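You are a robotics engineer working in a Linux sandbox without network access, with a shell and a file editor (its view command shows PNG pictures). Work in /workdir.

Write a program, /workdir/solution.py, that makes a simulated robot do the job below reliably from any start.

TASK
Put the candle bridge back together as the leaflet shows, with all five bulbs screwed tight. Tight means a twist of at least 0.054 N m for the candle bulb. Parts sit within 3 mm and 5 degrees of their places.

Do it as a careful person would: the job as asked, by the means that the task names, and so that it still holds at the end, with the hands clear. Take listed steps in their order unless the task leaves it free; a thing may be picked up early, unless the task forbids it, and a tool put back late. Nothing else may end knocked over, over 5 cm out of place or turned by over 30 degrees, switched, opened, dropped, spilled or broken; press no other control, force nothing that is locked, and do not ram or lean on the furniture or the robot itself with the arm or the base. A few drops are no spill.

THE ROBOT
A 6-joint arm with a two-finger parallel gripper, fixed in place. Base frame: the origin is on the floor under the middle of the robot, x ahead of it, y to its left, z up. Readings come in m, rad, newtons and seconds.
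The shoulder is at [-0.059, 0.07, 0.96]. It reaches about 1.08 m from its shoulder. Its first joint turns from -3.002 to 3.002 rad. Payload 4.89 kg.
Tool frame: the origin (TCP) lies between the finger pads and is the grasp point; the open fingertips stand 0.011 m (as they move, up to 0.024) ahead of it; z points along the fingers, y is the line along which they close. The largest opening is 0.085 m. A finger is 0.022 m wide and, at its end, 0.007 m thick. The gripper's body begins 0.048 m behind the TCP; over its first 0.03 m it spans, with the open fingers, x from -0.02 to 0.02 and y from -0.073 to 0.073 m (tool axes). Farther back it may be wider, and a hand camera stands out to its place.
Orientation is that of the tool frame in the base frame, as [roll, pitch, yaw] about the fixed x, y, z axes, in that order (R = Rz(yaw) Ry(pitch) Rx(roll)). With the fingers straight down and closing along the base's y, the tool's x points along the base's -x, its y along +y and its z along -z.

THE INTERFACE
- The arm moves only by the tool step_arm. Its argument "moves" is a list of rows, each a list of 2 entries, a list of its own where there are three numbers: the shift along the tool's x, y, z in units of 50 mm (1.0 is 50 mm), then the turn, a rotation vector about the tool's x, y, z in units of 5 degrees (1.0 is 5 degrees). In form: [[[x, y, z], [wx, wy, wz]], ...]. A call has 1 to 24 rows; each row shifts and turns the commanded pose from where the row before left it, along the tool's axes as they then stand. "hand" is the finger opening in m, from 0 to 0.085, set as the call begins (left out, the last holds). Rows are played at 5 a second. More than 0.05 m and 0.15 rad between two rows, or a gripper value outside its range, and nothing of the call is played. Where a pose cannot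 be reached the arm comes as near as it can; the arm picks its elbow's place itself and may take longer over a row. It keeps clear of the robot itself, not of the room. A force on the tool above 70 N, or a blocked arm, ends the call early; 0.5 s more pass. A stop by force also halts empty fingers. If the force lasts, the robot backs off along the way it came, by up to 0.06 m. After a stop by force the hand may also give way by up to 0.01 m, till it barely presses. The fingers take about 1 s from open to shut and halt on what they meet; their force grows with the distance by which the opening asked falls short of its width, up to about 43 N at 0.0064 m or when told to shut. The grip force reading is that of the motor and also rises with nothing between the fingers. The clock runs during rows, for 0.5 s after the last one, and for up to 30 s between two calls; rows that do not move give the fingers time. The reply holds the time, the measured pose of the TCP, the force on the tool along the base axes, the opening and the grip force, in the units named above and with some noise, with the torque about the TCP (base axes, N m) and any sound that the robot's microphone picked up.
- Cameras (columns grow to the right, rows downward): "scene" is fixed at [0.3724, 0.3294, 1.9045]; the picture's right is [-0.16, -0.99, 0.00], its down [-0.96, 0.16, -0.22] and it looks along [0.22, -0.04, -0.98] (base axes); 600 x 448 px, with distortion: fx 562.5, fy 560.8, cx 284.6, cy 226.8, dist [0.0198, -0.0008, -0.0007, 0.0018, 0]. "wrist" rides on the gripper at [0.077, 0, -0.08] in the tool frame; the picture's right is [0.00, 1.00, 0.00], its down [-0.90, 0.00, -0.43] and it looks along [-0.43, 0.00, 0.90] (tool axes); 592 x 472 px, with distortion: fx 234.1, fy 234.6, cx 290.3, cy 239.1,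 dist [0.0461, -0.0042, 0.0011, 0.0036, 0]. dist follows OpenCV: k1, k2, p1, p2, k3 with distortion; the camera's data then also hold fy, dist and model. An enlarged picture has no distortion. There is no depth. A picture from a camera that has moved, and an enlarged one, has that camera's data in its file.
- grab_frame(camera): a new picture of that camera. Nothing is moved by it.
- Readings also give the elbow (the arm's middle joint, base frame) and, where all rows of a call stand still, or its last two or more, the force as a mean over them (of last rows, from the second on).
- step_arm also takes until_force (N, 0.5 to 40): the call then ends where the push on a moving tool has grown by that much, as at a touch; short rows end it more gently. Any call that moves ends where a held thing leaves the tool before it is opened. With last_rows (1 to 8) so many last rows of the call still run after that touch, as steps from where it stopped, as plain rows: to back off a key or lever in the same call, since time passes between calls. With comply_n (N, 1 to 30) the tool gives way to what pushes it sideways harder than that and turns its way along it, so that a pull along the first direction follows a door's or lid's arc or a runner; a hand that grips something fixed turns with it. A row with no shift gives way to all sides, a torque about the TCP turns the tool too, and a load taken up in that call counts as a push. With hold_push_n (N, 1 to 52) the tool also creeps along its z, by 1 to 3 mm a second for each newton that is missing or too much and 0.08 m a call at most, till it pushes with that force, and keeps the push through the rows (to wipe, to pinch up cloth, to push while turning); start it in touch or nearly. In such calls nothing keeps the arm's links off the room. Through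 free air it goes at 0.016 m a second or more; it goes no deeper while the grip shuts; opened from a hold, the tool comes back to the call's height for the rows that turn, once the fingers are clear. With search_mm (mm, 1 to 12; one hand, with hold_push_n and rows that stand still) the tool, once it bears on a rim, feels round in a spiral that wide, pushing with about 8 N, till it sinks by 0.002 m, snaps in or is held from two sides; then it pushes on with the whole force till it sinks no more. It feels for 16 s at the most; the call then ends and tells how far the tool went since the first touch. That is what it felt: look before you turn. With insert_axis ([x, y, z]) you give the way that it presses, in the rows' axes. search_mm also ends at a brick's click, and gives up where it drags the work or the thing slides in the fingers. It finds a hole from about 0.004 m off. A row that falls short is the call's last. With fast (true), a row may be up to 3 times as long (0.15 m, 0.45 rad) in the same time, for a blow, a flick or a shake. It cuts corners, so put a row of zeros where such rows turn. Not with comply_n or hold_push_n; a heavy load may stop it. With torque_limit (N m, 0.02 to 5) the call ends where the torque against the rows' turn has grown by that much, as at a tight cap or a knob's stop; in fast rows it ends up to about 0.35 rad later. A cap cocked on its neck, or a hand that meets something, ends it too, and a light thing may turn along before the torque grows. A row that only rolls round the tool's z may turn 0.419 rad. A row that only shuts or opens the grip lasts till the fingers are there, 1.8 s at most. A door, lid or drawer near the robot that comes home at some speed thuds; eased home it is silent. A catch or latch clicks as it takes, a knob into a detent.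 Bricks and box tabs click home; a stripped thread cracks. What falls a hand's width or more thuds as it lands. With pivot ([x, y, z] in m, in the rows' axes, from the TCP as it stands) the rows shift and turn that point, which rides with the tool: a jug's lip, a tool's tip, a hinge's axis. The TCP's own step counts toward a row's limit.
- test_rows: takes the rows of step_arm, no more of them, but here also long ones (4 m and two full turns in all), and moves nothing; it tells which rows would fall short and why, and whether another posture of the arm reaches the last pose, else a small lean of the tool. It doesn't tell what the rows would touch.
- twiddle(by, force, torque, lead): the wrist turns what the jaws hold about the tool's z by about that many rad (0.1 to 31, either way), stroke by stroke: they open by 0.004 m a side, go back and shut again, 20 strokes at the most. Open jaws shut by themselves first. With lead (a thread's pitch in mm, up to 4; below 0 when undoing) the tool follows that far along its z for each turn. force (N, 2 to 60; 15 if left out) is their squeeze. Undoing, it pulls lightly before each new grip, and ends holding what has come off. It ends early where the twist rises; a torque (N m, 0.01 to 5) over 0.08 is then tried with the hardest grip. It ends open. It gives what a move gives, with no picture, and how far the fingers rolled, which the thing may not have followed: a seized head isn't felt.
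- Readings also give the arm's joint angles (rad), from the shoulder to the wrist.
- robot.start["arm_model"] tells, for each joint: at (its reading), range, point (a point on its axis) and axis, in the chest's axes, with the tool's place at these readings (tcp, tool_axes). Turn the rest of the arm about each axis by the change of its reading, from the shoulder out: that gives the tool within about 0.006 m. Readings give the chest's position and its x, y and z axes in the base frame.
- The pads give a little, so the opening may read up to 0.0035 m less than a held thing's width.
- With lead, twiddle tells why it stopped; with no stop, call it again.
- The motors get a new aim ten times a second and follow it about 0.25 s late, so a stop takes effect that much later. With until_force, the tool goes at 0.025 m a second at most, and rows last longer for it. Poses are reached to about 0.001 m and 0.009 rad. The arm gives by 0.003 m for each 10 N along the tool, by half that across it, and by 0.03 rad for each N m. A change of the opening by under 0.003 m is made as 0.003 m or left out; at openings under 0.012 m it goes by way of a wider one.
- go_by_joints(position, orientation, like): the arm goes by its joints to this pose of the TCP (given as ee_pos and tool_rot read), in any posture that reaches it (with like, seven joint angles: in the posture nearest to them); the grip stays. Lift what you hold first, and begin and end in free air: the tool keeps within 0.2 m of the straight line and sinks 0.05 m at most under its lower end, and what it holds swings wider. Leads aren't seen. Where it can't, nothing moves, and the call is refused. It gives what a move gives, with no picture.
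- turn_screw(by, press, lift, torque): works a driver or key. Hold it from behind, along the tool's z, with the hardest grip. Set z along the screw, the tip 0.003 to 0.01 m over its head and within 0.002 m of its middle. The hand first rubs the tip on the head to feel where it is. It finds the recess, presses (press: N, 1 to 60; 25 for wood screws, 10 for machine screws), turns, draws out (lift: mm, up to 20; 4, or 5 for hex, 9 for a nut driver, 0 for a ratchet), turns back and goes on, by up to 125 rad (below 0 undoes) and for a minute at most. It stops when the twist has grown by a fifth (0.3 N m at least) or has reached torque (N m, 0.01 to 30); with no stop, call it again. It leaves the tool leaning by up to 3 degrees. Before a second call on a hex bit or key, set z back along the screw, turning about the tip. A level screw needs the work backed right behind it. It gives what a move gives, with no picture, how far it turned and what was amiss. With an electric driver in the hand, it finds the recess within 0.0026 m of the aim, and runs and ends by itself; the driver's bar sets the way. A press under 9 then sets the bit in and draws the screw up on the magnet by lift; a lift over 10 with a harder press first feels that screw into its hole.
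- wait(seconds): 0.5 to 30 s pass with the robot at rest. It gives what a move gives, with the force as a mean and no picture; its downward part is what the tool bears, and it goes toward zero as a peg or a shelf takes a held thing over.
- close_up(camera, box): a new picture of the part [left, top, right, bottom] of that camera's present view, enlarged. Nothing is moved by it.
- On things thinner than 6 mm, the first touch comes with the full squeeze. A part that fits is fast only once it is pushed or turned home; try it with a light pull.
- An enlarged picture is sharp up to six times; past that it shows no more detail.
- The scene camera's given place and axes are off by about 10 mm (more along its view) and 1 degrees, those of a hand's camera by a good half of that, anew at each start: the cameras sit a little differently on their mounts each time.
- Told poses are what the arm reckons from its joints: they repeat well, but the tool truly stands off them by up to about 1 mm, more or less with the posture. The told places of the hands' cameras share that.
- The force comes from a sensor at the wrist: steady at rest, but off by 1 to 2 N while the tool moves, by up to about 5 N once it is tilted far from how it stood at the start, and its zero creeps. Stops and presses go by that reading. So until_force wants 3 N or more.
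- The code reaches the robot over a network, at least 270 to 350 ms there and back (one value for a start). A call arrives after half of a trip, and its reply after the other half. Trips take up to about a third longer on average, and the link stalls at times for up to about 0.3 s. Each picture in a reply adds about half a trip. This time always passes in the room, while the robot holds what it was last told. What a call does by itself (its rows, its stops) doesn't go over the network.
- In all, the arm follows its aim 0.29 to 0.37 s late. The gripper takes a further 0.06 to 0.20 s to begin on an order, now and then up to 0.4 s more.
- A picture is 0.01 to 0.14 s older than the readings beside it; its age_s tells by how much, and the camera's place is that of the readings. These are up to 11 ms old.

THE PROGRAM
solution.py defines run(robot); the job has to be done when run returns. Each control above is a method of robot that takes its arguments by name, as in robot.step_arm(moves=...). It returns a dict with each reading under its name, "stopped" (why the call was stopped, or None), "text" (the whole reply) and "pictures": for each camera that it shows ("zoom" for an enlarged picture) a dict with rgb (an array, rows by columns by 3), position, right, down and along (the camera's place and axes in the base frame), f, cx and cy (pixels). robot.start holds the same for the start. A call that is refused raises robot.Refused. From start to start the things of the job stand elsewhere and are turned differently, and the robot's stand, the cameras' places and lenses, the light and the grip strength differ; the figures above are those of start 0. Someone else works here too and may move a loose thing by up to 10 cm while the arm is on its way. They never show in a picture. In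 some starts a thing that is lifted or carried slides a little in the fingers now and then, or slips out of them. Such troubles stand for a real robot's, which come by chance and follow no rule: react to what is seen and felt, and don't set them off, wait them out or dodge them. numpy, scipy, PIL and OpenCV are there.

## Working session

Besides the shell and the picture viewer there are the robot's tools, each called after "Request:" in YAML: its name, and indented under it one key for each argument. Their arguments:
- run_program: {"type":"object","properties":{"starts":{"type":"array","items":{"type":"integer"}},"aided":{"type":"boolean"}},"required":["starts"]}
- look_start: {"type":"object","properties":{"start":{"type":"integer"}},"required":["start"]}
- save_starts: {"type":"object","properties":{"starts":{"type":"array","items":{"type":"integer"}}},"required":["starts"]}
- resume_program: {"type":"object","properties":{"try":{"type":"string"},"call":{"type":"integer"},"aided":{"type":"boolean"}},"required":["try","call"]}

Start 0 reads:
t: 0.0
ee_pos: [0.1896, 0.4817, 1.0108]
tool_rot: [-3.141, 0.002, -3.14]
ft_force: [0.0, 0.0, 0.0]
ft_torque: [0.0, 0.0, 0.0]
gripper_width: 0.0851
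grip_force: 0.0
joint angles: [1.037, 0.028, 0.0, 1.887, 1.915, 1.573, 1.035]
elbow: [0.0601, 0.014, 1.385]
chest position: [-0.0, 0.0, 0.9598]
chest axes: [[1.0, 0.0, 0.0], [0.0, 1.0, 0.0], [0.0, 0.0, 1.0]]
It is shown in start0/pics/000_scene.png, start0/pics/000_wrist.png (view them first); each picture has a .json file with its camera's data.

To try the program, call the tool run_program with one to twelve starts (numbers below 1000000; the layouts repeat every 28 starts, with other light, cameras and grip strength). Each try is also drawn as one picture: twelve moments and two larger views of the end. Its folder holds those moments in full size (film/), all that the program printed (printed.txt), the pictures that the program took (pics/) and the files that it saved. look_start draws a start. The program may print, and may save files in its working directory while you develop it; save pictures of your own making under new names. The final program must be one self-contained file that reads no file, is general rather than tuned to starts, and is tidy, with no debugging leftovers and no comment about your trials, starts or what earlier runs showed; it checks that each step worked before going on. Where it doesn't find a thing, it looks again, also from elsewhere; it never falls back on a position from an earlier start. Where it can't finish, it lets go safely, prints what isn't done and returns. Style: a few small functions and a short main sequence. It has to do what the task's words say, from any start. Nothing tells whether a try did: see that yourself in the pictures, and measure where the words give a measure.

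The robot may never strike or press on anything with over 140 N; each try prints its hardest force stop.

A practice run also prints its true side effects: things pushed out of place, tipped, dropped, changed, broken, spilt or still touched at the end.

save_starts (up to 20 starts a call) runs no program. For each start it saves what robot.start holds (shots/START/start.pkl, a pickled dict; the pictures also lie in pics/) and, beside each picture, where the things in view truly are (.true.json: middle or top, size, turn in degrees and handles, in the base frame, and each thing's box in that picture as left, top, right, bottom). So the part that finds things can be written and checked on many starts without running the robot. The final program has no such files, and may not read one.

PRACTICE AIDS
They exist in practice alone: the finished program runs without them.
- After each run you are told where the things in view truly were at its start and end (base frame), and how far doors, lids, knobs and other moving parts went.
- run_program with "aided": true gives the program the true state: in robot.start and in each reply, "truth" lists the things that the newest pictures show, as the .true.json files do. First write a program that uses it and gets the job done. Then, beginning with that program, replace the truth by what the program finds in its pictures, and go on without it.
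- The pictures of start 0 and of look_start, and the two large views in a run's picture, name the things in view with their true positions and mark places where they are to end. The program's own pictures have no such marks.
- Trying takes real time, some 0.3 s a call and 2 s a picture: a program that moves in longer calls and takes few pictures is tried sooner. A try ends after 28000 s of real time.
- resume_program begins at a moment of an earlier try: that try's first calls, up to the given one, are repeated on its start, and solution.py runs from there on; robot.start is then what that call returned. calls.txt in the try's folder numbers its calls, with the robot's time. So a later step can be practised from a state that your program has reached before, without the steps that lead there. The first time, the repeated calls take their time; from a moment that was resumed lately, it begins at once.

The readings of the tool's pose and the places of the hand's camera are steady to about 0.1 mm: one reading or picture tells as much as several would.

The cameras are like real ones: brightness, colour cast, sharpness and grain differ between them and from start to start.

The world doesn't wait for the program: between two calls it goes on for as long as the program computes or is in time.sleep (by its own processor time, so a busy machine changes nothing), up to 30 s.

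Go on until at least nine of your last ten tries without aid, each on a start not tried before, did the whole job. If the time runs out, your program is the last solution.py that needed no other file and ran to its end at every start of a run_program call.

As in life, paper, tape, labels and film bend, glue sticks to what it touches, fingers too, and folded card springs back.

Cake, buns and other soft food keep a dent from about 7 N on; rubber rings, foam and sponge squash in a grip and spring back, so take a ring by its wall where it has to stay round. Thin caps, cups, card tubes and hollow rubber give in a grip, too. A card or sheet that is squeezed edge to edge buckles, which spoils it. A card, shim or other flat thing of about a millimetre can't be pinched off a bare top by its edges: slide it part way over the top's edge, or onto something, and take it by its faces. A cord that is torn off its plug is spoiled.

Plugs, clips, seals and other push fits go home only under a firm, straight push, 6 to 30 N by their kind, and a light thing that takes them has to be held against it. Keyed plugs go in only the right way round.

```bash
cd /workdir; ls -laR . | head -50; cat start0/pics/*.json; nproc; free -g; python3 -V
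```

```text
.:
total 16
drwxr-xr-x  4 agent agent 4096 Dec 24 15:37 .
drwxr-xr-x 22 root  root  4096 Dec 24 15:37 ..
drwxr-xr-x  2 agent agent 4096 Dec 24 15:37 pics
drwxr-xr-x  3 agent agent 4096 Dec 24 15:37 start0

./pics:
total 8
drwxr-xr-x 2 agent agent 4096 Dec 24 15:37 .
drwxr-xr-x 4 agent agent 4096 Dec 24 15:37 ..

./start0:
total 12
drwxr-xr-x 3 agent agent 4096 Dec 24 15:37 .
drwxr-xr-x 4 agent agent 4096 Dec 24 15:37 ..
drwxr-xr-x 2 agent agent 4096 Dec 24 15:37 pics

./start0/pics:
total 636
drwxr-xr-x 2 agent agent   4096 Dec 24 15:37 .
drwxr-xr-x 3 agent agent   4096 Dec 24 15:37 ..
-rw-r--r-- 1 agent agent    277 Jan  1  1970 000_scene.json
-rw-r--r-- 1 agent agent 340041 Jan  1  1970 000_scene.png
-rw-r--r-- 1 agent agent    269 Jan  1  1970 000_wrist.json
-rw-r--r-- 1 agent agent 289213 Jan  1  1970 000_wrist.png
{"position": [0.3724, 0.3294, 1.9045], "right": [-0.163, -0.9866, 0.0], "down": [-0.9623, 0.1589, -0.2206], "along": [0.2176, -0.0359, -0.9754], "f": 562.5, "cx": 284.6, "cy": 226.8, "fy": 560.8, "dist": [0.0198, -0.0008, -0.0007, 0.0018, 0], "model": "radial", "age_s": 0.022}{"position": [0.1121, 0.4825, 1.0913], "right": [-0.0017, 1.0, 0.0001], "down": [0.9028, 0.0015, 0.43], "along": [0.43, 0.0008, -0.9028], "f": 234.1, "cx": 290.3, "cy": 239.1, "fy": 234.6, "dist": [0.0461, -0.0042, 0.0011, 0.0036, 0], "model": "radial", "age_s": 0.047}2
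               total        used        free      shared  buff/cache   available
Mem:               3           0           3           0           0           3
Swap:              0           0           0
Python 3.13.15
```

View /workdir/start0/pics/000_scene.png

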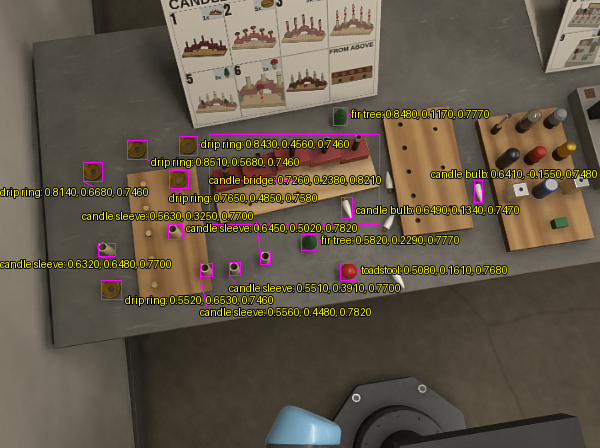

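View /workdir/start0/pics/000_wrist.png

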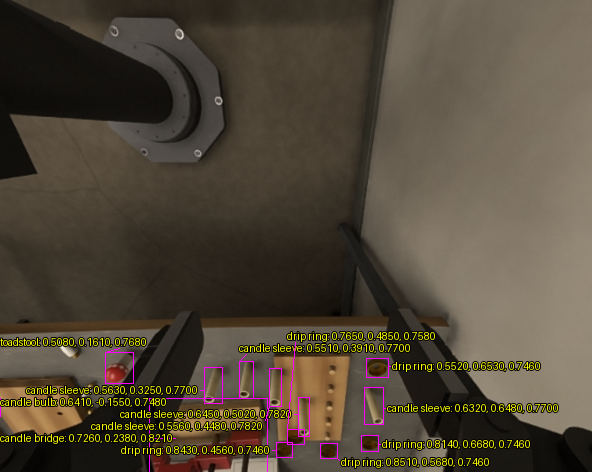

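Request:
save_starts:
  starts: [0,1,2,3,4,5,6,7,8,9,10,11,12,13]

```text
shots/0: start.pkl, pics/000_scene.true.json, pics/000_wrist.true.json
shots/1: start.pkl, pics/000_scene.true.json, pics/000_wrist.true.json
shots/2: start.pkl, pics/000_scene.true.json, pics/000_wrist.true.json
shots/3: start.pkl, pics/000_scene.true.json, pics/000_wrist.true.json
shots/4: start.pkl, pics/000_scene.true.json, pics/000_wrist.true.json
shots/5: start.pkl, pics/000_scene.true.json, pics/000_wrist.true.json
shots/6: start.pkl, pics/000_scene.true.json, pics/000_wrist.true.json
shots/7: start.pkl, pics/000_scene.true.json, pics/000_wrist.true.json
shots/8: start.pkl, pics/000_scene.true.json, pics/000_wrist.true.json
shots/9: start.pkl, pics/000_scene.true.json, pics/000_wrist.true.json
shots/10: start.pkl, pics/000_scene.true.json, pics/000_wrist.true.json
shots/11: start.pkl, pics/000_scene.true.json, pics/000_wrist.true.json
shots/12: start.pkl, pics/000_scene.true.json, pics/000_wrist.true.json
shots/13: start.pkl, pics/000_scene.true.json, pics/000_wrist.true.json
```

Request:
look_start:
  start: 1

```text
t: 0.0
ee_pos: [0.5603, 0.0098, 1.1051]
tool_rot: [-3.141, 0.002, -3.141]
ft_force: [0.0, 0.0, 0.0]
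ft_torque: [0.0, 0.0, 0.0]
gripper_width: 0.0851
grip_force: 0.0
joint angles: [-0.251, -0.019, 0.0, 1.688, 1.669, 1.571, -0.251]
elbow: [0.0541, 0.0091, 1.3851]
chest position: [0.0, -0.0001, 0.96]
chest axes: [[1.0, 0.0, 0.0], [0.0, 1.0, 0.0], [0.0, 0.0, 1.0]]
pictures: runs/002_start1/pics/000_scene.png, runs/002_start1/pics/000_wrist.png
```

```bash
cd /workdir; ls shots/0 shots/0/pics; python3 -c "
import json
for t in json.load(open('shots/0/pics/000_scene.true.json')): print(t)
" ; cat shots/0/pics/000_scene.true.json | head -c 1500; python3 -c "
import pickle
d=pickle.load(open('shots/0/start.pkl','rb'))
for k,v in d.items():
    if k=='pictures':
        for c,p in v.items(): print(c,{a:(b if a!='rgb' else b.shape) for a,b in p.items()})
    else: print(k,v)
"; pip list 2>/dev/null
```

```text
shots/0:
pics
start.pkl

shots/0/pics:
000_scene.json
000_scene.png
000_scene.true.json
000_wrist.json
000_wrist.png
000_wrist.true.json
time_s
things
{"time_s": 0.0, "things": [{"name": "candle bridge", "centre": [0.726, 0.238, 0.821], "size": [0.35, 0.116, 0.163], "yaw": -85.0, "tilt": 0, "foot_top_z": [0.74, 0.903], "box": [209, 134, 379, 224]}, {"name": "drip ring", "centre": [0.851, 0.568, 0.746], "size": [0.039, 0.039, 0.012], "yaw": 28.0, "tilt": 0, "foot_top_z": [0.74, 0.752], "box": [127, 140, 147, 159]}, {"name": "candle sleeve", "centre": [0.551, 0.391, 0.77], "size": [0.018, 0.018, 0.06], "yaw": -150.0, "tilt": 0, "foot_top_z": [0.74, 0.799], "box": [229, 262, 240, 275]}, {"name": "drip ring", "centre": [0.552, 0.653, 0.746], "size": [0.039, 0.039, 0.012], "yaw": 87.0, "tilt": 0, "foot_top_z": [0.74, 0.752], "box": [101, 280, 121, 299]}, {"name": "candle sleeve", "centre": [0.645, 0.502, 0.782], "size": [0.018, 0.018, 0.06], "yaw": -72.0, "tilt": 0, "foot_top_z":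 [0.752, 0.811], "box": [168, 224, 182, 239]}, {"name": "drip ring", "centre": [0.843, 0.456, 0.746], "size": [0.039, 0.039, 0.012], "yaw": -101.0, "tilt": 0, "foot_top_z": [0.74, 0.752], "box": [179, 136, 197, 155]}, {"name": "candle sleeve", "centre": [0.632, 0.648, 0.77], "size": [0.018, 0.018, 0.06], "yaw": -111.0, "tilt": 0, "foot_top_z": [0.74, 0.799], "box": [98, 243, 115, 256]}, {"name": "drip ring", "centre": [0.814, 0.668, 0.746], "size": [0.039, 0.039, 0.012], "yaw": -153.0, "tilt": 0, "foot_top_z": [0.74, 0.752], "box": [83, 162, 102, 181]}, {"name": "candle sleeve", "centre": [0.556, 0.448, 0.782], "size": [0.018, 0.018, 0.06], "yaw": -62.0,stopped None
text t: 0.0
ee_pos: [0.1896, 0.4817, 1.0108]
tool_rot: [-3.141, 0.002, -3.14]
ft_force: [0.0, 0.0, 0.0]
ft_torque: [0.0, 0.0, 0.0]
gripper_width: 0.0851
grip_force: 0.0
joint angles: [1.037, 0.028, 0.0, 1.887, 1.915, 1.573, 1.035]
elbow: [0.0601, 0.014, 1.385]
chest position: [-0.0, 0.0, 0.9598]
chest axes: [[1.0, 0.0, 0.0], [0.0, 1.0, 0.0], [0.0, 0.0, 1.0]]
t 0.0
ee_pos [0.1896, 0.4817, 1.0108]
tool_rot [-3.141, 0.002, -3.14]
ft_force [0.0, 0.0, 0.0]
ft_torque [0.0, 0.0, 0.0]
gripper_width 0.0851
grip_force 0.0
joint angles [1.037, 0.028, 0.0, 1.887, 1.915, 1.573, 1.035]
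elbow [0.0601, 0.014, 1.385]
chest position [-0.0, 0.0, 0.9598]
chest axes [[1.0, 0.0, 0.0], [0.0, 1.0, 0.0], [0.0, 0.0, 1.0]]
scene {'position': array([0.3724, 0.3294, 1.9045]), 'right': array([-0.163 , -0.9866,  0.    ]), 'down': array([-0.9623,  0.1589, -0.2206]), 'along': array([ 0.2176, -0.0359, -0.9754]), 'f': 562.5, 'cx': 284.6, 'cy': 226.8, 'fy': 560.8, 'dist': array([ 0.0198, -0.0008, -0.0007,  0.0018,  0.    ]), 'model': 'radial', 'age_s': 0.022, 'rgb': (448, 600, 3)}
wrist {'position': array([0.1121, 0.4825, 1.0913]), 'right': array([-1.7e-03,  1.0e+00,  1.0e-04]), 'down': array([0.9028, 0.0015, 0.43  ]), 'along': array([ 4.300e-01,  8.000e-04, -9.028e-01]), 'f': 234.1, 'cx': 290.3, 'cy': 239.1, 'fy': 234.6, 'dist': array([ 0.0461, -0.0042,  0.0011,  0.0036,  0.    ]), 'model': 'radial', 'age_s': 0.047, 'rgb': (472, 592, 3)}
arm_model {'at': [1.03707, 0.02723, 0.0, 1.88688, 1.91393, 1.57219, 1.03568], 'range': [[-2.96706, 2.96706], [-1.65806, 1.95477], [0.0, 0.0], [0.03491, 2.86234], [-1.15192, 4.76475], [-2.96706, 2.96706], [-3.05433, 3.05433]], 'point': [[0.06, 0.0, 0.0], [-0.0588, 0.0702, 0.0], [-0.0588, 0.0702, 0.0], [0.0599, 0.0136, 0.4248], [0.2477, 0.3313, 0.2929], [0.1383, 0.3959, 0.2929], [0.1893, 0.482, 0.1929]], 'axis': [[0.0, 0.0, 1.0], [-0.8609, 0.5088, 0.0], [0.0, 0.0, 0.0], [-0.8609, 0.5088, 0.0], [0.8609, -0.5088, 0.0], [-0.5088, -0.8609, 0.0001], [0.0012, -0.0009, -1.0]], 'slides': [False, False, False, False, False, False, False], 'tcp': [0.1895, 0.4818, 0.0508], 'tool_axes': [[-1.0, -0.0014, -0.0012], [-0.0014, 1.0, -0.0009], [0.0012, -0.0009, -1.0]]}
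```

View /workdir/runs/002_start1/pics/000_scene.png

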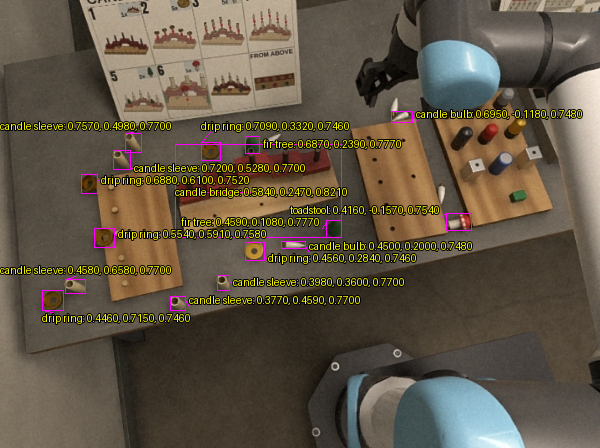

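View /workdir/runs/002_start1/pics/000_wrist.png

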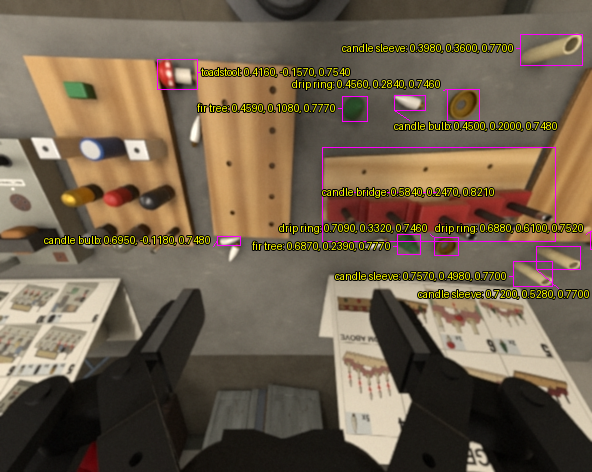

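```bash
cd /workdir; python3 -c "
import json
for s in range(14):
  print('== start',s)
  seen={}
  for c in ['scene','wrist']:
    d=json.load(open(f'shots/{s}/pics/000_{c}.true.json'))
    for t in d['things']:
      seen[(t['name'],tuple(t['centre']))]=t
    extra={k:v for k,v in d.items() if k not in('things','time_s')}
    if extra: print(extra)
  for k in sorted(seen):
    t=seen[k]; print('  ',{a:b for a,b in t.items() if a!='box'}) if s<2 else print('  ',t['name'],t['centre'],t['size'],t['yaw'],t['tilt'],t['foot_top_z'])
" | head -220; python3 -c "
import cv2,scipy,numpy,PIL;print(cv2.__version__,scipy.__version__,numpy.__version__,PIL.__version__)"; python3 -c "import torch"; python3 -c "import sklearn"; python3 -c "import matplotlib"; which gcc g++ cc clang
```

```text
== start 0
   {'name': 'candle bridge', 'centre': [0.726, 0.238, 0.821], 'size': [0.35, 0.116, 0.163], 'yaw': -85.0, 'tilt': 0, 'foot_top_z': [0.74, 0.903]}
   {'name': 'candle bulb', 'centre': [0.641, -0.155, 0.748], 'size': [0.015, 0.015, 0.05], 'yaw': -179.0, 'tilt': 90, 'foot_top_z': [0.74, 0.755]}
   {'name': 'candle bulb', 'centre': [0.649, 0.134, 0.747], 'size': [0.015, 0.015, 0.05], 'yaw': 100.0, 'tilt': 90, 'foot_top_z': [0.738, 0.757]}
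   {'name': 'candle sleeve', 'centre': [0.551, 0.391, 0.77], 'size': [0.018, 0.018, 0.06], 'yaw': -150.0, 'tilt': 0, 'foot_top_z': [0.74, 0.799]}
   {'name': 'candle sleeve', 'centre': [0.556, 0.448, 0.782], 'size': [0.018, 0.018, 0.06], 'yaw': -62.0, 'tilt': 0, 'foot_top_z': [0.752, 0.811]}
   {'name': 'candle sleeve', 'centre': [0.563, 0.325, 0.77], 'size': [0.018, 0.018, 0.06], 'yaw': -100.0, 'tilt': 0, 'foot_top_z': [0.74, 0.799]}
   {'name': 'candle sleeve', 'centre': [0.632, 0.648, 0.77], 'size': [0.018, 0.018, 0.06], 'yaw': -111.0, 'tilt': 0, 'foot_top_z': [0.74, 0.799]}
   {'name': 'candle sleeve', 'centre': [0.645, 0.502, 0.782], 'size': [0.018, 0.018, 0.06], 'yaw': -72.0, 'tilt': 0, 'foot_top_z': [0.752, 0.811]}
   {'name': 'drip ring', 'centre': [0.552, 0.653, 0.746], 'size': [0.039, 0.039, 0.012], 'yaw': 87.0, 'tilt': 0, 'foot_top_z': [0.74, 0.752]}
   {'name': 'drip ring', 'centre': [0.765, 0.485, 0.758], 'size': [0.039, 0.039, 0.012], 'yaw': -90.0, 'tilt': 0, 'foot_top_z': [0.752, 0.764]}
   {'name': 'drip ring', 'centre': [0.814, 0.668, 0.746], 'size': [0.039, 0.039, 0.012], 'yaw': -153.0, 'tilt': 0, 'foot_top_z': [0.74, 0.752]}
   {'name': 'drip ring', 'centre': [0.843, 0.456, 0.746], 'size': [0.039, 0.039, 0.012], 'yaw': -101.0, 'tilt': 0, 'foot_top_z': [0.74, 0.752]}
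   {'name': 'drip ring', 'centre': [0.851, 0.568, 0.746], 'size': [0.039, 0.039, 0.012], 'yaw': 28.0, 'tilt': 0, 'foot_top_z': [0.74, 0.752]}
   {'name': 'fir tree', 'centre': [0.582, 0.229, 0.777], 'size': [0.032, 0.032, 0.075], 'yaw': -32.0, 'tilt': 0, 'foot_top_z': [0.74, 0.815]}
   {'name': 'fir tree', 'centre': [0.848, 0.117, 0.777], 'size': [0.032, 0.032, 0.075], 'yaw': 10.0, 'tilt': 0, 'foot_top_z': [0.74, 0.815]}
   {'name': 'toadstool', 'centre': [0.508, 0.161, 0.768], 'size': [0.034, 0.034, 0.056], 'yaw': -94.0, 'tilt': 0, 'foot_top_z': [0.74, 0.796]}
== start 1
   {'name': 'candle bridge', 'centre': [0.584, 0.247, 0.821], 'size': [0.35, 0.116, 0.163], 'yaw': -88.0, 'tilt': 0, 'foot_top_z': [0.74, 0.903]}
   {'name': 'candle bulb', 'centre': [0.45, 0.2, 0.748], 'size': [0.015, 0.015, 0.05], 'yaw': -107.0, 'tilt': 90, 'foot_top_z': [0.74, 0.755]}
   {'name': 'candle bulb', 'centre': [0.695, -0.118, 0.748], 'size': [0.015, 0.015, 0.05], 'yaw': 103.0, 'tilt': 90, 'foot_top_z': [0.74, 0.755]}
   {'name': 'candle sleeve', 'centre': [0.377, 0.459, 0.77], 'size': [0.018, 0.018, 0.06], 'yaw': 116.0, 'tilt': 0, 'foot_top_z': [0.74, 0.799]}
   {'name': 'candle sleeve', 'centre': [0.398, 0.36, 0.77], 'size': [0.018, 0.018, 0.06], 'yaw': 160.0, 'tilt': 0, 'foot_top_z': [0.74, 0.799]}
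   {'name': 'candle sleeve', 'centre': [0.458, 0.658, 0.77], 'size': [0.018, 0.018, 0.06], 'yaw': 180.0, 'tilt': 0, 'foot_top_z': [0.74, 0.799]}
   {'name': 'candle sleeve', 'centre': [0.72, 0.528, 0.77], 'size': [0.018, 0.018, 0.06], 'yaw': -48.0, 'tilt': 0, 'foot_top_z': [0.74, 0.799]}
   {'name': 'candle sleeve', 'centre': [0.757, 0.498, 0.77], 'size': [0.018, 0.018, 0.06], 'yaw': 176.0, 'tilt': 0, 'foot_top_z': [0.74, 0.799]}
   {'name': 'drip ring', 'centre': [0.446, 0.715, 0.746], 'size': [0.039, 0.039, 0.012], 'yaw': -123.0, 'tilt': 0, 'foot_top_z': [0.74, 0.752]}
   {'name': 'drip ring', 'centre': [0.456, 0.284, 0.746], 'size': [0.039, 0.039, 0.012], 'yaw': 47.0, 'tilt': 0, 'foot_top_z': [0.74, 0.752]}
   {'name': 'drip ring', 'centre': [0.554, 0.591, 0.758], 'size': [0.039, 0.039, 0.012], 'yaw': -42.0, 'tilt': 0, 'foot_top_z': [0.752, 0.764]}
   {'name': 'drip ring', 'centre': [0.688, 0.61, 0.752], 'size': [0.039, 0.039, 0.012], 'yaw': 127.0, 'tilt': 23, 'foot_top_z': [0.736, 0.769]}
   {'name': 'drip ring', 'centre': [0.709, 0.332, 0.746], 'size': [0.039, 0.039, 0.012], 'yaw': -135.0, 'tilt': 0, 'foot_top_z': [0.74, 0.752]}
   {'name': 'fir tree', 'centre': [0.459, 0.108, 0.777], 'size': [0.032, 0.032, 0.075], 'yaw': -110.0, 'tilt': 0, 'foot_top_z': [0.74, 0.815]}
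   {'name': 'fir tree', 'centre': [0.687, 0.239, 0.777], 'size': [0.032, 0.032, 0.075], 'yaw': 66.0, 'tilt': 0, 'foot_top_z': [0.74, 0.815]}
   {'name': 'toadstool', 'centre': [0.416, -0.157, 0.754], 'size': [0.034, 0.034, 0.056], 'yaw': -169.0, 'tilt': 70, 'foot_top_z': [0.722, 0.786]}
== start 2
   candle bridge [0.691, 0.179, 0.821] [0.35, 0.116, 0.163] -91.0 0 [0.74, 0.903]
   candle bulb [0.497, -0.167, 0.748] [0.015, 0.015, 0.05] -100.0 90 [0.74, 0.755]
   candle bulb [0.604, 0.02, 0.748] [0.015, 0.015, 0.05] -139.0 90 [0.74, 0.755]
   candle sleeve [0.503, 0.207, 0.77] [0.018, 0.018, 0.06] 159.0 0 [0.74, 0.799]
   candle sleeve [0.759, 0.583, 0.77] [0.018, 0.018, 0.06] -47.0 0 [0.74, 0.799]
   candle sleeve [0.788, 0.356, 0.77] [0.018, 0.018, 0.06] -151.0 0 [0.74, 0.799]
   candle sleeve [0.811, 0.543, 0.77] [0.018, 0.018, 0.06] 50.0 0 [0.74, 0.799]
   candle sleeve [0.844, 0.366, 0.77] [0.018, 0.018, 0.06] 161.0 0 [0.74, 0.799]
   drip ring [0.554, 0.316, 0.746] [0.039, 0.039, 0.012] 65.0 0 [0.74, 0.752]
   drip ring [0.579, 0.236, 0.746] [0.039, 0.039, 0.012] -133.0 0 [0.74, 0.752]
   drip ring [0.617, 0.403, 0.758] [0.039, 0.039, 0.012] -37.0 0 [0.752, 0.764]
   drip ring [0.684, 0.642, 0.746] [0.039, 0.039, 0.012] 133.0 0 [0.74, 0.752]
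   drip ring [0.853, 0.462, 0.746] [0.039, 0.039, 0.012] 17.0 0 [0.74, 0.752]
   fir tree [0.514, 0.063, 0.777] [0.032, 0.032, 0.075] 151.0 0 [0.74, 0.815]
   fir tree [0.844, -0.14, 0.777] [0.032, 0.032, 0.075] -114.0 0 [0.74, 0.815]
   toadstool [0.828, 0.008, 0.768] [0.034, 0.034, 0.056] -22.0 0 [0.74, 0.796]
== start 3
   candle bridge [0.67, 0.206, 0.821] [0.35, 0.116, 0.163] -88.0 0 [0.74, 0.903]
   candle bulb [0.651, -0.163, 0.748] [0.015, 0.015, 0.05] -49.0 90 [0.74, 0.755]
   candle bulb [0.82, -0.146, 0.748] [0.015, 0.015, 0.05] 72.0 90 [0.74, 0.755]
   candle sleeve [0.461, 0.531, 0.77] [0.018, 0.018, 0.06] -120.0 0 [0.74, 0.799]
   candle sleeve [0.497, 0.48, 0.77] [0.018, 0.018, 0.06] -28.0 0 [0.74, 0.799]
   candle sleeve [0.564, 0.292, 0.77] [0.018, 0.018, 0.06] -124.0 0 [0.74, 0.799]
   candle sleeve [0.688, 0.641, 0.77] [0.018, 0.018, 0.06] 36.0 0 [0.74, 0.799]
   candle sleeve [0.727, 0.626, 0.77] [0.018, 0.018, 0.06] 47.0 0 [0.74, 0.799]
   drip ring [0.46, 0.591, 0.746] [0.039, 0.039, 0.012] -142.0 0 [0.74, 0.752]
   drip ring [0.5, 0.307, 0.746] [0.039, 0.039, 0.012] -6.0 0 [0.74, 0.752]
   drip ring [0.547, 0.17, 0.746] [0.039, 0.039, 0.012] 114.0 0 [0.74, 0.752]
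   drip ring [0.808, 0.165, 0.746] [0.039, 0.039, 0.012] 81.0 0 [0.74, 0.752]
   drip ring [0.809, 0.364, 0.746] [0.039, 0.039, 0.012] 129.0 0 [0.74, 0.752]
   fir tree [0.696, -0.169, 0.764] [0.032, 0.032, 0.075] 63.0 54 [0.726, 0.802]
   fir tree [0.854, 0.084, 0.777] [0.032, 0.032, 0.075] 46.0 0 [0.74, 0.815]
   toadstool [0.511, 0.073, 0.768] [0.034, 0.034, 0.056] 63.0 0 [0.74, 0.796]
== start 4
   candle bridge [0.657, 0.16, 0.821] [0.35, 0.116, 0.163] -91.0 0 [0.74, 0.903]
   candle bulb [0.421, 0.008, 0.748] [0.015, 0.015, 0.05] -34.0 90 [0.74, 0.755]
   candle bulb [0.427, 0.055, 0.748] [0.015, 0.015, 0.05] 159.0 90 [0.74, 0.755]
   candle sleeve [0.503, 0.361, 0.77] [0.018, 0.018, 0.06] 10.0 0 [0.74, 0.799]
   candle sleeve [0.513, 0.437, 0.782] [0.018, 0.018, 0.06] -129.0 0 [0.752, 0.811]
   candle sleeve [0.553, 0.422, 0.782] [0.018, 0.018, 0.06] -138.0 0 [0.752, 0.811]
   candle sleeve [0.566, 0.301, 0.77] [0.018, 0.018, 0.06] -56.0 0 [0.74, 0.799]
   candle sleeve [0.629, 0.368, 0.77] [0.018, 0.018, 0.06] 28.0 0 [0.74, 0.799]
   drip ring [0.436, 0.169, 0.746] [0.039, 0.039, 0.012] 137.0 0 [0.74, 0.752]
   drip ring [0.502, 0.589, 0.746] [0.039, 0.039, 0.012] -57.0 0 [0.74, 0.752]
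   drip ring [0.532, 0.231, 0.746] [0.039, 0.039, 0.012] 98.0 0 [0.74, 0.752]
   drip ring [0.603, 0.603, 0.746] [0.039, 0.039, 0.012] 168.0 0 [0.74, 0.752]
   drip ring [0.713, 0.588, 0.746] [0.039, 0.039, 0.012] 149.0 0 [0.74, 0.752]
   fir tree [0.465, -0.165, 0.777] [0.032, 0.032, 0.075] 107.0 0 [0.74, 0.815]
   fir tree [0.554, 0.067, 0.777] [0.032, 0.032, 0.075] -31.0 0 [0.74, 0.815]
   toadstool [0.552, -0.002, 0.768] [0.034, 0.034, 0.056] 118.0 0 [0.74, 0.796]
== start 5
   candle bridge [0.694, 0.259, 0.821] [0.35, 0.116, 0.163] -93.0 0 [0.74, 0.903]
   candle bulb [0.543, -0.1, 0.748] [0.015, 0.015, 0.05] -3.0 90 [0.74, 0.755]
   candle bulb [0.851, 0.044, 0.748] [0.015, 0.015, 0.05] -109.0 90 [0.74, 0.755]
   candle sleeve [0.49, 0.537, 0.77] [0.018, 0.018, 0.06] 35.0 0 [0.74, 0.799]
   candle sleeve [0.508, 0.47, 0.77] [0.018, 0.018, 0.06] 154.0 0 [0.74, 0.799]
   candle sleeve [0.551, 0.402, 0.77] [0.018, 0.018, 0.06] -75.0 0 [0.74, 0.799]
   candle sleeve [0.64, 0.484, 0.77] [0.018, 0.018, 0.06] 39.0 0 [0.74, 0.799]
   candle sleeve [0.81, 0.512, 0.77] [0.018, 0.018, 0.06] 154.0 0 [0.74, 0.799]
   drip ring [0.492, 0.381, 0.746] [0.039, 0.039, 0.012] 125.0 0 [0.74, 0.752]
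   drip ring [0.617, 0.702, 0.746] [0.039, 0.039, 0.012] 172.0 0 [0.74, 0.752]
   drip ring [0.708, 0.679, 0.746] [0.039, 0.039, 0.012] -167.0 0 [0.74, 0.752]
   drip ring [0.818, 0.421, 0.746] [0.039, 0.039, 0.012] 107.0 0 [0.74, 0.752]
   drip ring [0.837, 0.703, 0.746] [0.039, 0.039, 0.012] 20.0 0 [0.74, 0.752]
   fir tree [0.5, -0.102, 0.777] [0.032, 0.032, 0.075] 15.0 0 [0.74, 0.815]
   fir tree [0.94, 0.004, 0.777] [0.032, 0.032, 0.075] 125.0 0 [0.74, 0.815]
   toadstool [0.516, 0.134, 0.768] [0.034, 0.034, 0.056] -12.0 0 [0.74, 0.796]
== start 6
   candle bridge [0.645, 0.099, 0.821] [0.35, 0.116, 0.163] -171.0 0 [0.74, 0.903]
   candle bulb [0.473, -0.177, 0.748] [0.015, 0.015, 0.05] -11.0 90 [0.74, 0.755]
   candle bulb [0.484, -0.028, 0.748] [0.015, 0.015, 0.05] -65.0 90 [0.74, 0.755]
   candle sleeve [0.639, 0.284, 0.77] [0.018, 0.018, 0.06] 144.0 0 [0.74, 0.799]
   candle sleeve [0.711, 0.287, 0.77] [0.018, 0.018, 0.06] 163.0 0 [0.74, 0.799]
   candle sleeve [0.76, 0.315, 0.77] [0.018, 0.018, 0.06] -100.0 0 [0.74, 0.799]
   candle sleeve [0.793, 0.338, 0.77] [0.018, 0.018, 0.06] -170.0 0 [0.74, 0.799]
   candle sleeve [0.86, 0.415, 0.77] [0.018, 0.018, 0.06] -81.0 0 [0.74, 0.799]
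   drip ring [0.495, 0.327, 0.746] [0.039, 0.039, 0.012] -109.0 0 [0.74, 0.752]
   drip ring [0.53, 0.236, 0.746] [0.039, 0.039, 0.012] -93.0 0 [0.74, 0.752]
   drip ring [0.709, 0.599, 0.746] [0.039, 0.039, 0.012] 132.0 0 [0.74, 0.752]
   drip ring [0.714, 0.381, 0.752] [0.039, 0.039, 0.012] 42.0 24 [0.736, 0.769]
   drip ring [0.855, 0.512, 0.746] [0.039, 0.039, 0.012] -100.0 0 [0.74, 0.752]
   fir tree [0.495, -0.073, 0.777] [0.032, 0.032, 0.075] -102.0 0 [0.74, 0.815]
   fir tree [0.715, -0.191, 0.777] [0.032, 0.032, 0.075] 154.0 0 [0.74, 0.815]
   toadstool [0.942, -0.107, 0.754] [0.034, 0.034, 0.056] -80.0 73 [0.723, 0.784]
== start 7
   candle bridge [0.75, 0.273, 0.821] [0.35, 0.116, 0.163] -92.0 0 [0.74, 0.903]
   candle bulb [0.593, 0.185, 0.748] [0.015, 0.015, 0.05] 20.0 90 [0.74, 0.755]
   candle bulb [0.635, 0.183, 0.748] [0.015, 0.015, 0.05] 11.0 90 [0.74, 0.755]
   candle sleeve [0.503, 0.488, 0.77] [0.018, 0.018, 0.06] 146.0 0 [0.74, 0.799]
   candle sleeve [0.535, 0.665, 0.77] [0.018, 0.018, 0.06] 15.0 0 [0.74, 0.799]
   candle sleeve [0.589, 0.662, 0.77] [0.018, 0.018, 0.06] 112.0 0 [0.74, 0.799]
   candle sleeve [0.618, 0.549, 0.782] [0.018, 0.018, 0.06] -101.0 0 [0.752, 0.811]
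   candle sleeve [0.685, 0.48, 0.77] [0.018, 0.018, 0.06] -166.0 0 [0.74, 0.799]
   drip ring [0.522, 0.372, 0.746] [0.039, 0.039, 0.012] -24.0 0 [0.74, 0.752]
   drip ring [0.609, 0.44, 0.746] [0.039, 0.039, 0.012] -176.0 0 [0.74, 0.752]
   drip ring [0.616, 0.335, 0.746] [0.039, 0.039, 0.012] 29.0 0 [0.74, 0.752]
   drip ring [0.849, 0.517, 0.746] [0.039, 0.039, 0.012] -14.0 0 [0.74, 0.752]
   drip ring [0.882, 0.671, 0.746] [0.039, 0.039, 0.012] -9.0 0 [0.74, 0.752]
   fir tree [0.512, 0.213, 0.777] [0.032, 0.032, 0.075] 97.0 0 [0.74, 0.815]
   fir tree [0.645, 0.11, 0.777] [0.032, 0.032, 0.075] -99.0 0 [0.74, 0.815]
   toadstool [0.481, 0.102, 0.768] [0.034, 0.034, 0.056] -104.0 0 [0.74, 0.796]
== start 8
   candle bridge [0.595, 0.315, 0.821] [0.35, 0.116, 0.163] -87.0 0 [0.74, 0.903]
   candle bulb [0.374, 0.128, 0.748] [0.015, 0.015, 0.05] 119.0 90 [0.74, 0.755]
   candle bulb [0.689, 0.25, 0.748] [0.015, 0.015, 0.05] -62.0 90 [0.74, 0.755]
   candle sleeve [0.483, 0.411, 0.77] [0.018, 0.018, 0.06] 32.0 0 [0.74, 0.799]
   candle sleeve [0.49, 0.356, 0.77] [0.018, 0.018, 0.06] 5.0 0 [0.74, 0.799]
   candle sleeve [0.564, 0.717, 0.77] [0.018, 0.018, 0.06] 114.0 0 [0.74, 0.799]
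   candle sleeve [0.716, 0.731, 0.77] [0.018, 0.018, 0.06] 176.0 0 [0.74, 0.799]
   candle sleeve [0.731, 0.509, 0.77] [0.018, 0.018, 0.06] -72.0 0 [0.74, 0.799]
   drip ring [0.427, 0.506, 0.746] [0.039, 0.039, 0.012] -110.0 0 [0.74, 0.752]
   drip ring [0.648, 0.752, 0.746] [0.039, 0.039, 0.012] 158.0 0 [0.74, 0.752]
   drip ring [0.674, 0.555, 0.758] [0.039, 0.039, 0.012] -136.0 0 [0.752, 0.764]
   drip ring [0.708, 0.391, 0.746] [0.039, 0.039, 0.012] -156.0 0 [0.74, 0.752]
   drip ring [0.772, 0.579, 0.746] [0.039, 0.039, 0.012] -173.0 0 [0.74, 0.752]
   fir tree [0.426, 0.251, 0.777] [0.032, 0.032, 0.075] 160.0 0 [0.74, 0.815]
   fir tree [0.732, 0.079, 0.777] [0.032, 0.032, 0.075] 146.0 0 [0.74, 0.815]
   toadstool [0.49, 0.213, 0.768] [0.034, 0.034, 0.056] 88.0 0 [0.74, 0.796]
== start 9
   candle bridge [0.605, 0.28, 0.821] [0.35, 0.116, 0.163] -90.0 0 [0.74, 0.903]
   candle bulb [0.488, 0.239, 0.748] [0.015, 0.015, 0.05] -94.0 90 [0.74, 0.755]
   candle bulb [0.702, 0.18, 0.748] [0.015, 0.015, 0.05] -129.0 90 [0.74, 0.755]
   candle sleeve [0.382, 0.451, 0.77] [0.018, 0.018, 0.06] -26.0 0 [0.74, 0.799]
   candle sleeve [0.504, 0.458, 0.749] [0.018, 0.018, 0.06] 4.0 90 [0.736, 0.762]
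   candle sleeve [0.571, 0.697, 0.77] [0.018, 0.018, 0.06] 32.0 0 [0.74, 0.799]
   candle sleeve [0.583, 0.599, 0.782] [0.018, 0.018, 0.06] 126.0 0 [0.752, 0.811]
   candle sleeve [0.729, 0.472, 0.77] [0.018, 0.018, 0.06] -57.0 0 [0.74, 0.799]
   drip ring [0.388, 0.523, 0.746] [0.039, 0.039, 0.012] 93.0 0 [0.74, 0.752]
   drip ring [0.467, 0.281, 0.746] [0.039, 0.039, 0.012] -72.0 0 [0.74, 0.752]
   drip ring [0.635, 0.584, 0.758] [0.039, 0.039, 0.012] 115.0 0 [0.752, 0.764]
   drip ring [0.707, 0.329, 0.746] [0.039, 0.039, 0.012] 145.0 0 [0.74, 0.752]
   drip ring [0.77, 0.606, 0.746] [0.039, 0.039, 0.012] -170.0 0 [0.74, 0.752]
   fir tree [0.637, -0.117, 0.764] [0.032, 0.032, 0.075] 40.0 55 [0.724, 0.804]
   fir tree [0.783, 0.042, 0.755] [0.032, 0.032, 0.075] -91.0 99 [0.727, 0.782]
   toadstool [0.483, 0.172, 0.768] [0.034, 0.034, 0.056] -103.0 0 [0.74, 0.796]
== start 10
   candle bridge [0.608, 0.179, 0.821] [0.35, 0.116, 0.163] -169.0 0 [0.74, 0.903]
   candle bulb [0.415, -0.01, 0.748] [0.015, 0.015, 0.05] -79.0 90 [0.74, 0.755]
   candle bulb [0.494, -0.099, 0.748] [0.015, 0.015, 0.05] 165.0 90 [0.74, 0.755]
   candle bulb [0.768, -0.035, 0.748] [0.015, 0.015, 0.05] 97.0 90 [0.74, 0.755]
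   candle sleeve [0.57, 0.666, 0.77] [0.018, 0.018, 0.06] -148.0 0 [0.74, 0.799]
   candle sleeve [0.617, 0.639, 0.782] [0.018, 0.018, 0.06] 41.0 0 [0.752, 0.811]
   candle sleeve [0.631, 0.381, 0.77] [0.018, 0.018, 0.06] 160.0 0 [0.74, 0.799]
   candle sleeve [0.778, 0.371, 0.77] [0.018, 0.018, 0.06] 148.0 0 [0.74, 0.799]
   candle sleeve [0.792, 0.315, 0.77] [0.018, 0.018, 0.06] -30.0 0 [0.74, 0.799]
   drip ring [0.491, 0.696, 0.746] [0.039, 0.039, 0.012] 148.0 0 [0.74, 0.752]
   drip ring [0.547, 0.45, 0.746] [0.039, 0.039, 0.012] 36.0 0 [0.74, 0.752]
   drip ring [0.809, 0.618, 0.746] [0.039, 0.039, 0.012] -117.0 0 [0.74, 0.752]
   drip ring [0.856, 0.692, 0.746] [0.039, 0.039, 0.012] -44.0 0 [0.74, 0.752]
   drip ring [0.882, 0.572, 0.746] [0.039, 0.039, 0.012] 93.0 0 [0.74, 0.752]
   fir tree [0.515, -0.045, 0.787] [0.032, 0.032, 0.075] -90.0 0 [0.75, 0.825]
   toadstool [0.436, -0.071, 0.768] [0.034, 0.034, 0.056] 78.0 0 [0.74, 0.796]
== start 11
   candle bridge [0.491, 0.244, 0.821] [0.35, 0.116, 0.163] -115.0 0 [0.74, 0.903]
   candle bulb [0.556, 0.024, 0.748] [0.015, 0.015, 0.05] -178.0 90 [0.74, 0.755]
   candle bulb [0.668, 0.107, 0.748] [0.015, 0.015, 0.05] 112.0 90 [0.74, 0.755]
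   candle sleeve [0.402, 0.539, 0.77] [0.018, 0.018, 0.06] 9.0 0 [0.74, 0.799]
   candle sleeve [0.439, 0.515, 0.782] [0.018, 0.018, 0.06] 6.0 0 [0.752, 0.811]
   candle sleeve [0.599, 0.548, 0.782] [0.018, 0.018, 0.06] 135.0 0 [0.752, 0.811]
   candle sleeve [0.608, 0.653, 0.77] [0.018, 0.018, 0.06] -122.0 0 [0.74, 0.799]
   candle sleeve [0.713, 0.582, 0.77] [0.018, 0.018, 0.06] 43.0 0 [0.74, 0.799]
   drip ring [0.424, 0.632, 0.746] [0.039, 0.039, 0.012] -58.0 0 [0.74, 0.752]
   drip ring [0.497, 0.721, 0.746] [0.039, 0.039, 0.012] 90.0 0 [0.74, 0.752]
   drip ring [0.54, 0.654, 0.746] [0.039, 0.039, 0.012] 173.0 0 [0.74, 0.752]
   drip ring [0.672, 0.192, 0.746] [0.039, 0.039, 0.012] -174.0 0 [0.74, 0.752]
   drip ring [0.724, 0.649, 0.746] [0.039, 0.039, 0.012] -105.0 0 [0.74, 0.752]
   fir tree [0.389, -0.125, 0.777] [0.032, 0.032, 0.075] -173.0 0 [0.74, 0.815]
   fir tree [0.651, -0.167, 0.764] [0.032, 0.032, 0.075] 1.0 55 [0.729, 0.8]
   toadstool [0.485, -0.152, 0.768] [0.034, 0.034, 0.056] -91.0 0 [0.74, 0.796]
== start 12
   candle bridge [0.661, 0.184, 0.821] [0.35, 0.116, 0.163] -106.0 0 [0.74, 0.903]
   candle bulb [0.743, -0.022, 0.748] [0.015, 0.015, 0.05] 166.0 90 [0.74, 0.755]
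   candle bulb [0.824, -0.008, 0.748] [0.015, 0.015, 0.05] -92.0 90 [0.74, 0.755]
   candle sleeve [0.517, 0.42, 0.77] [0.018, 0.018, 0.06] -103.0 0 [0.74, 0.799]
   candle sleeve [0.658, 0.531, 0.782] [0.018, 0.018, 0.06] 168.0 0 [0.752, 0.811]
   candle sleeve [0.817, 0.492, 0.782] [0.018, 0.018, 0.06] 84.0 0 [0.752, 0.811]
   candle sleeve [0.858, 0.303, 0.77] [0.018, 0.018, 0.06] 158.0 0 [0.74, 0.799]
   candle sleeve [0.898, 0.539, 0.77] [0.018, 0.018, 0.06] 55.0 0 [0.74, 0.799]
   drip ring [0.57, 0.607, 0.746] [0.039, 0.039, 0.012] -81.0 0 [0.74, 0.752]
   drip ring [0.688, 0.461, 0.758] [0.039, 0.039, 0.012] 87.0 0 [0.752, 0.764]
   drip ring [0.785, 0.556, 0.753] [0.039, 0.039, 0.012] -18.0 27 [0.736, 0.77]
   drip ring [0.82, 0.223, 0.746] [0.039, 0.039, 0.012] 71.0 0 [0.74, 0.752]
   drip ring [0.829, 0.359, 0.746] [0.039, 0.039, 0.012] -126.0 0 [0.74, 0.752]
   fir tree [0.827, 0.141, 0.777] [0.032, 0.032, 0.075] -15.0 0 [0.74, 0.815]
   fir tree [0.902, -0.066, 0.777] [0.032, 0.032, 0.075] -96.0 0 [0.74, 0.815]
4.12.0 1.16.1 2.3.5 12.3.0Traceback (most recent call last):
  File "<string>", line 1, in <module>
    import torch
ModuleNotFoundError: No module named 'torch'
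Traceback (most recent call last):
  File "<string>", line 1, in <module>
    import sklearn
ModuleNotFoundError: No module named 'sklearn'
Traceback (most recent call last):
  File "<string>", line 1, in <module>
    import matplotlib
ModuleNotFoundError: No module named 'matplotlib'
which: no gcc in (/usr/local/sbin:/usr/local/bin:/usr/sbin:/usr/bin:/sbin:/bin)
which: no g++ in (/usr/local/sbin:/usr/local/bin:/usr/sbin:/usr/bin:/sbin:/bin)
which: no cc in (/usr/local/sbin:/usr/local/bin:/usr/sbin:/usr/bin:/sbin:/bin)
which: no clang in (/usr/local/sbin:/usr/local/bin:/usr/sbin:/usr/bin:/sbin:/bin)
```

Request:
save_starts:
  starts: [14,15,16,17,18,19,20,21,22,23,24,25,26,27]

```text
shots/14: start.pkl, pics/000_scene.true.json, pics/000_wrist.true.json
shots/15: start.pkl, pics/000_scene.true.json, pics/000_wrist.true.json
shots/16: start.pkl, pics/000_scene.true.json, pics/000_wrist.true.json
shots/17: start.pkl, pics/000_scene.true.json, pics/000_wrist.true.json
shots/18: start.pkl, pics/000_scene.true.json, pics/000_wrist.true.json
shots/19: start.pkl, pics/000_scene.true.json, pics/000_wrist.true.json
shots/20: start.pkl, pics/000_scene.true.json, pics/000_wrist.true.json
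shots/21: start.pkl, pics/000_scene.true.json, pics/000_wrist.true.json
shots/22: start.pkl, pics/000_scene.true.json, pics/000_wrist.true.json
shots/23: start.pkl, pics/000_scene.true.json, pics/000_wrist.true.json
shots/24: start.pkl, pics/000_scene.true.json, pics/000_wrist.true.json
shots/25: start.pkl, pics/000_scene.true.json, pics/000_wrist.true.json
shots/26: start.pkl, pics/000_scene.true.json, pics/000_wrist.true.json
shots/27: start.pkl, pics/000_scene.true.json, pics/000_wrist.true.json
```

```bash
cd /workdir; mkdir -p tools; cat > solution.py <<'E'
import numpy as np
from PIL import Image
def run(robot):
    s=robot.start['pictures']['scene']
    for i,box in enumerate([[150,0,400,140],[160,0,280,90],[270,0,390,90],[170,40,290,130],[270,40,390,130],[190,110,400,240],[60,120,300,320],[300,90,520,300]]):
        r=robot.close_up(camera='scene',box=box)
        print(r.keys(), r['text'])
        p=r['pictures']['zoom']
        print({k:(v if k!='rgb' else v.shape) for k,v in p.items()})
E
```

```text
(no output)
```

Request:
run_program:
  starts: [0]
  aided: true

```text
start 0: the program ran to its end; ended at 4 s after 8 calls; force stops 0; side effects: none; picture: runs/004_start0/film.png
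truly, at the start (base frame, m): candle bridge middle [0.726, 0.238, 0.821], turned -85.0 degrees; drip ring middle [0.851, 0.568, 0.746], turned 28.0 degrees; candle sleeve middle [0.551, 0.391, 0.77], turned -150.0 degrees; drip ring middle [0.552, 0.653, 0.746], turned 87.0 degrees; candle sleeve middle [0.645, 0.502, 0.782], turned -72.0 degrees; drip ring middle [0.843, 0.456, 0.746], turned -101.0 degrees; candle sleeve middle [0.632, 0.648, 0.77], turned -111.0 degrees; drip ring middle [0.814, 0.668, 0.746], turned -153.0 degrees; candle sleeve middle [0.556, 0.448, 0.782], turned -62.0 degrees; drip ring middle [0.765, 0.485, 0.758], turned -90.0 degrees; candle sleeve middle [0.563, 0.325, 0.77], turned -100.0 degrees; fir tree middle [0.582, 0.229, 0.777], turned -32.0 degrees; toadstool middle [0.508, 0.161, 0.768], turned -94.0 degrees; fir tree middle [0.848, 0.117, 0.777], turned 10.0 degrees; candle bulb middle [0.641, -0.155, 0.748], turned -179.0 degrees; candle bulb middle [0.649, 0.134, 0.747], turned 100.0 degrees
truly, at the end (base frame, m): candle bridge middle [0.726, 0.238, 0.821], turned -85.0 degrees; drip ring middle [0.851, 0.568, 0.746], turned 28.0 degrees; candle sleeve middle [0.551, 0.391, 0.77], turned -150.0 degrees; drip ring middle [0.552, 0.653, 0.746], turned 87.0 degrees; candle sleeve middle [0.645, 0.502, 0.782], turned -72.0 degrees; drip ring middle [0.843, 0.456, 0.746], turned -101.0 degrees; candle sleeve middle [0.632, 0.648, 0.77], turned -111.0 degrees; drip ring middle [0.814, 0.668, 0.746], turned -153.0 degrees; candle sleeve middle [0.556, 0.448, 0.782], turned -62.0 degrees; drip ring middle [0.765, 0.485, 0.758], turned -90.0 degrees; candle sleeve middle [0.563, 0.325, 0.77], turned -100.0 degrees; fir tree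 middle [0.582, 0.229, 0.777], turned -32.0 degrees; toadstool middle [0.508, 0.161, 0.768], turned -94.0 degrees; fir tree middle [0.848, 0.117, 0.777], turned 10.0 degrees; candle bulb middle [0.641, -0.155, 0.748], turned -179.0 degrees; candle bulb middle [0.649, 0.134, 0.747], turned 100.0 degrees
 'f': 2801.7, 'cx': 621.4, 'cy': 1128.6, 'age_s': 0.036, 'rgb': (447, 600, 3)}
dict_keys(['stopped', 'text', '4.98 times; it has an f, cx and cy of its own', 'truth', 'pictures']) 4.98 times; it has an f, cx and cy of its own
{'position': array([0.3724, 0.3294, 1.9045]), 'right': array([-0.163 , -0.9866,  0.    ]), 'down': array([-0.9623,  0.1589, -0.2206]), 'along': array([ 0.2176, -0.0359, -0.9754]), 'f': 2799.1, 'cx': 75.2, 'cy': 1127.6, 'age_s': 0.045, 'rgb': (447, 600, 3)}
dict_keys(['stopped', 'text', '4.97 times; it has an f, cx and cy of its own', 'truth', 'pictures']) 4.97 times; it has an f, cx and cy of its own
{'position': array([0.3724, 0.3294, 1.9045]), 'right': array([-0.163 , -0.9866,  0.    ]), 'down': array([-0.9623,  0.1589, -0.2206]), 'along': array([ 0.2176, -0.0359, -0.9754]), 'f': 2796.5, 'cx': 571.3, 'cy': 929.0, 'age_s': 0.04, 'rgb': (447, 600, 3)}
dict_keys(['stopped', 'text', '4.96 times; it has an f, cx and cy of its own', 'truth', 'pictures']) 4.96 times; it has an f, cx and cy of its own
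{'position': array([0.3724, 0.3294, 1.9045]), 'right': array([-0.163 , -0.9866,  0.    ]), 'down': array([-0.9623,  0.1589, -0.2206]), 'along': array([ 0.2176, -0.0359, -0.9754]), 'f': 2791.3, 'cx': 75.7, 'cy': 927.3, 'age_s': 0.035, 'rgb': (447, 600, 3)}
dict_keys(['stopped', 'text', '2.86 times; it has an f, cx and cy of its own', 'truth', 'pictures']) 2.86 times; it has an f, cx and cy of its own
{'position': array([0.3724, 0.3294, 1.9045]), 'right': array([-0.163 , -0.9866,  0.    ]), 'down': array([-0.9623,  0.1589, -0.2206]), 'along': array([ 0.2176, -0.0359, -0.9754]), 'f': 1608.6, 'cx': 270.6, 'cy': 371.6, 'age_s': 0.036, 'rgb': (447, 600, 3)}
dict_keys(['stopped', 'text', '2.23 times; it has an f, cx and cy of its own', 'truth', 'pictures']) 2.23 times; it has an f, cx and cy of its own
{'position': array([0.3724, 0.3294, 1.9045]), 'right': array([-0.163 , -0.9866,  0.    ]), 'down': array([-0.9623,  0.1589, -0.2206]), 'along': array([ 0.2176, -0.0359, -0.9754]), 'f': 1253.5, 'cx': 532.7, 'cy': 238.4, 'age_s': 0.045, 'rgb': (447, 600, 3)}
dict_keys(['stopped', 'text', '2.12 times; it has an f, cx and cy of its own', 'truth', 'pictures']) 2.12 times; it has an f, cx and cy of its own
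{'position': array([0.3724, 0.3294, 1.9045]), 'right': array([-0.163 , -0.9866,  0.    ]), 'down': array([-0.9623,  0.1589, -0.2206]), 'along': array([ 0.2176, -0.0359, -0.9754]), 'f': 1194.5, 'cx': 35.2, 'cy': 290.8, 'age_s': 0.047, 'rgb': (447, 600, 3)}
```

```bash
cd /workdir; ls -R runs/004_start0 | head -60; cat runs/004_start0/calls.txt
```

```text
runs/004_start0:
calls.txt
film
film.png
pics
printed.txt
solution.py

runs/004_start0/film:
00_0s.png
01_0s.png
02_0s.png
03_0s.png
04_0s.png
05_0s.png
06_4s.png
07_4s.png
08_4s.png
09_4s.png
10_4s.png
11_4s.png

runs/004_start0/pics:
000_scene.json
000_scene.png
000_wrist.json
000_wrist.png
001_zoom.json
001_zoom.png
002_zoom.json
002_zoom.png
003_zoom.json
003_zoom.png
004_zoom.json
004_zoom.png
005_zoom.json
005_zoom.png
006_zoom.json
006_zoom.png
007_zoom.json
007_zoom.png
008_zoom.json
008_zoom.png
1 0.2 s close_up
2 0.8 s close_up
3 1.3 s close_up
4 1.8 s close_up
5 2.3 s close_up
6 3.0 s close_up
7 3.5 s close_up
8 4.1 s close_up
```

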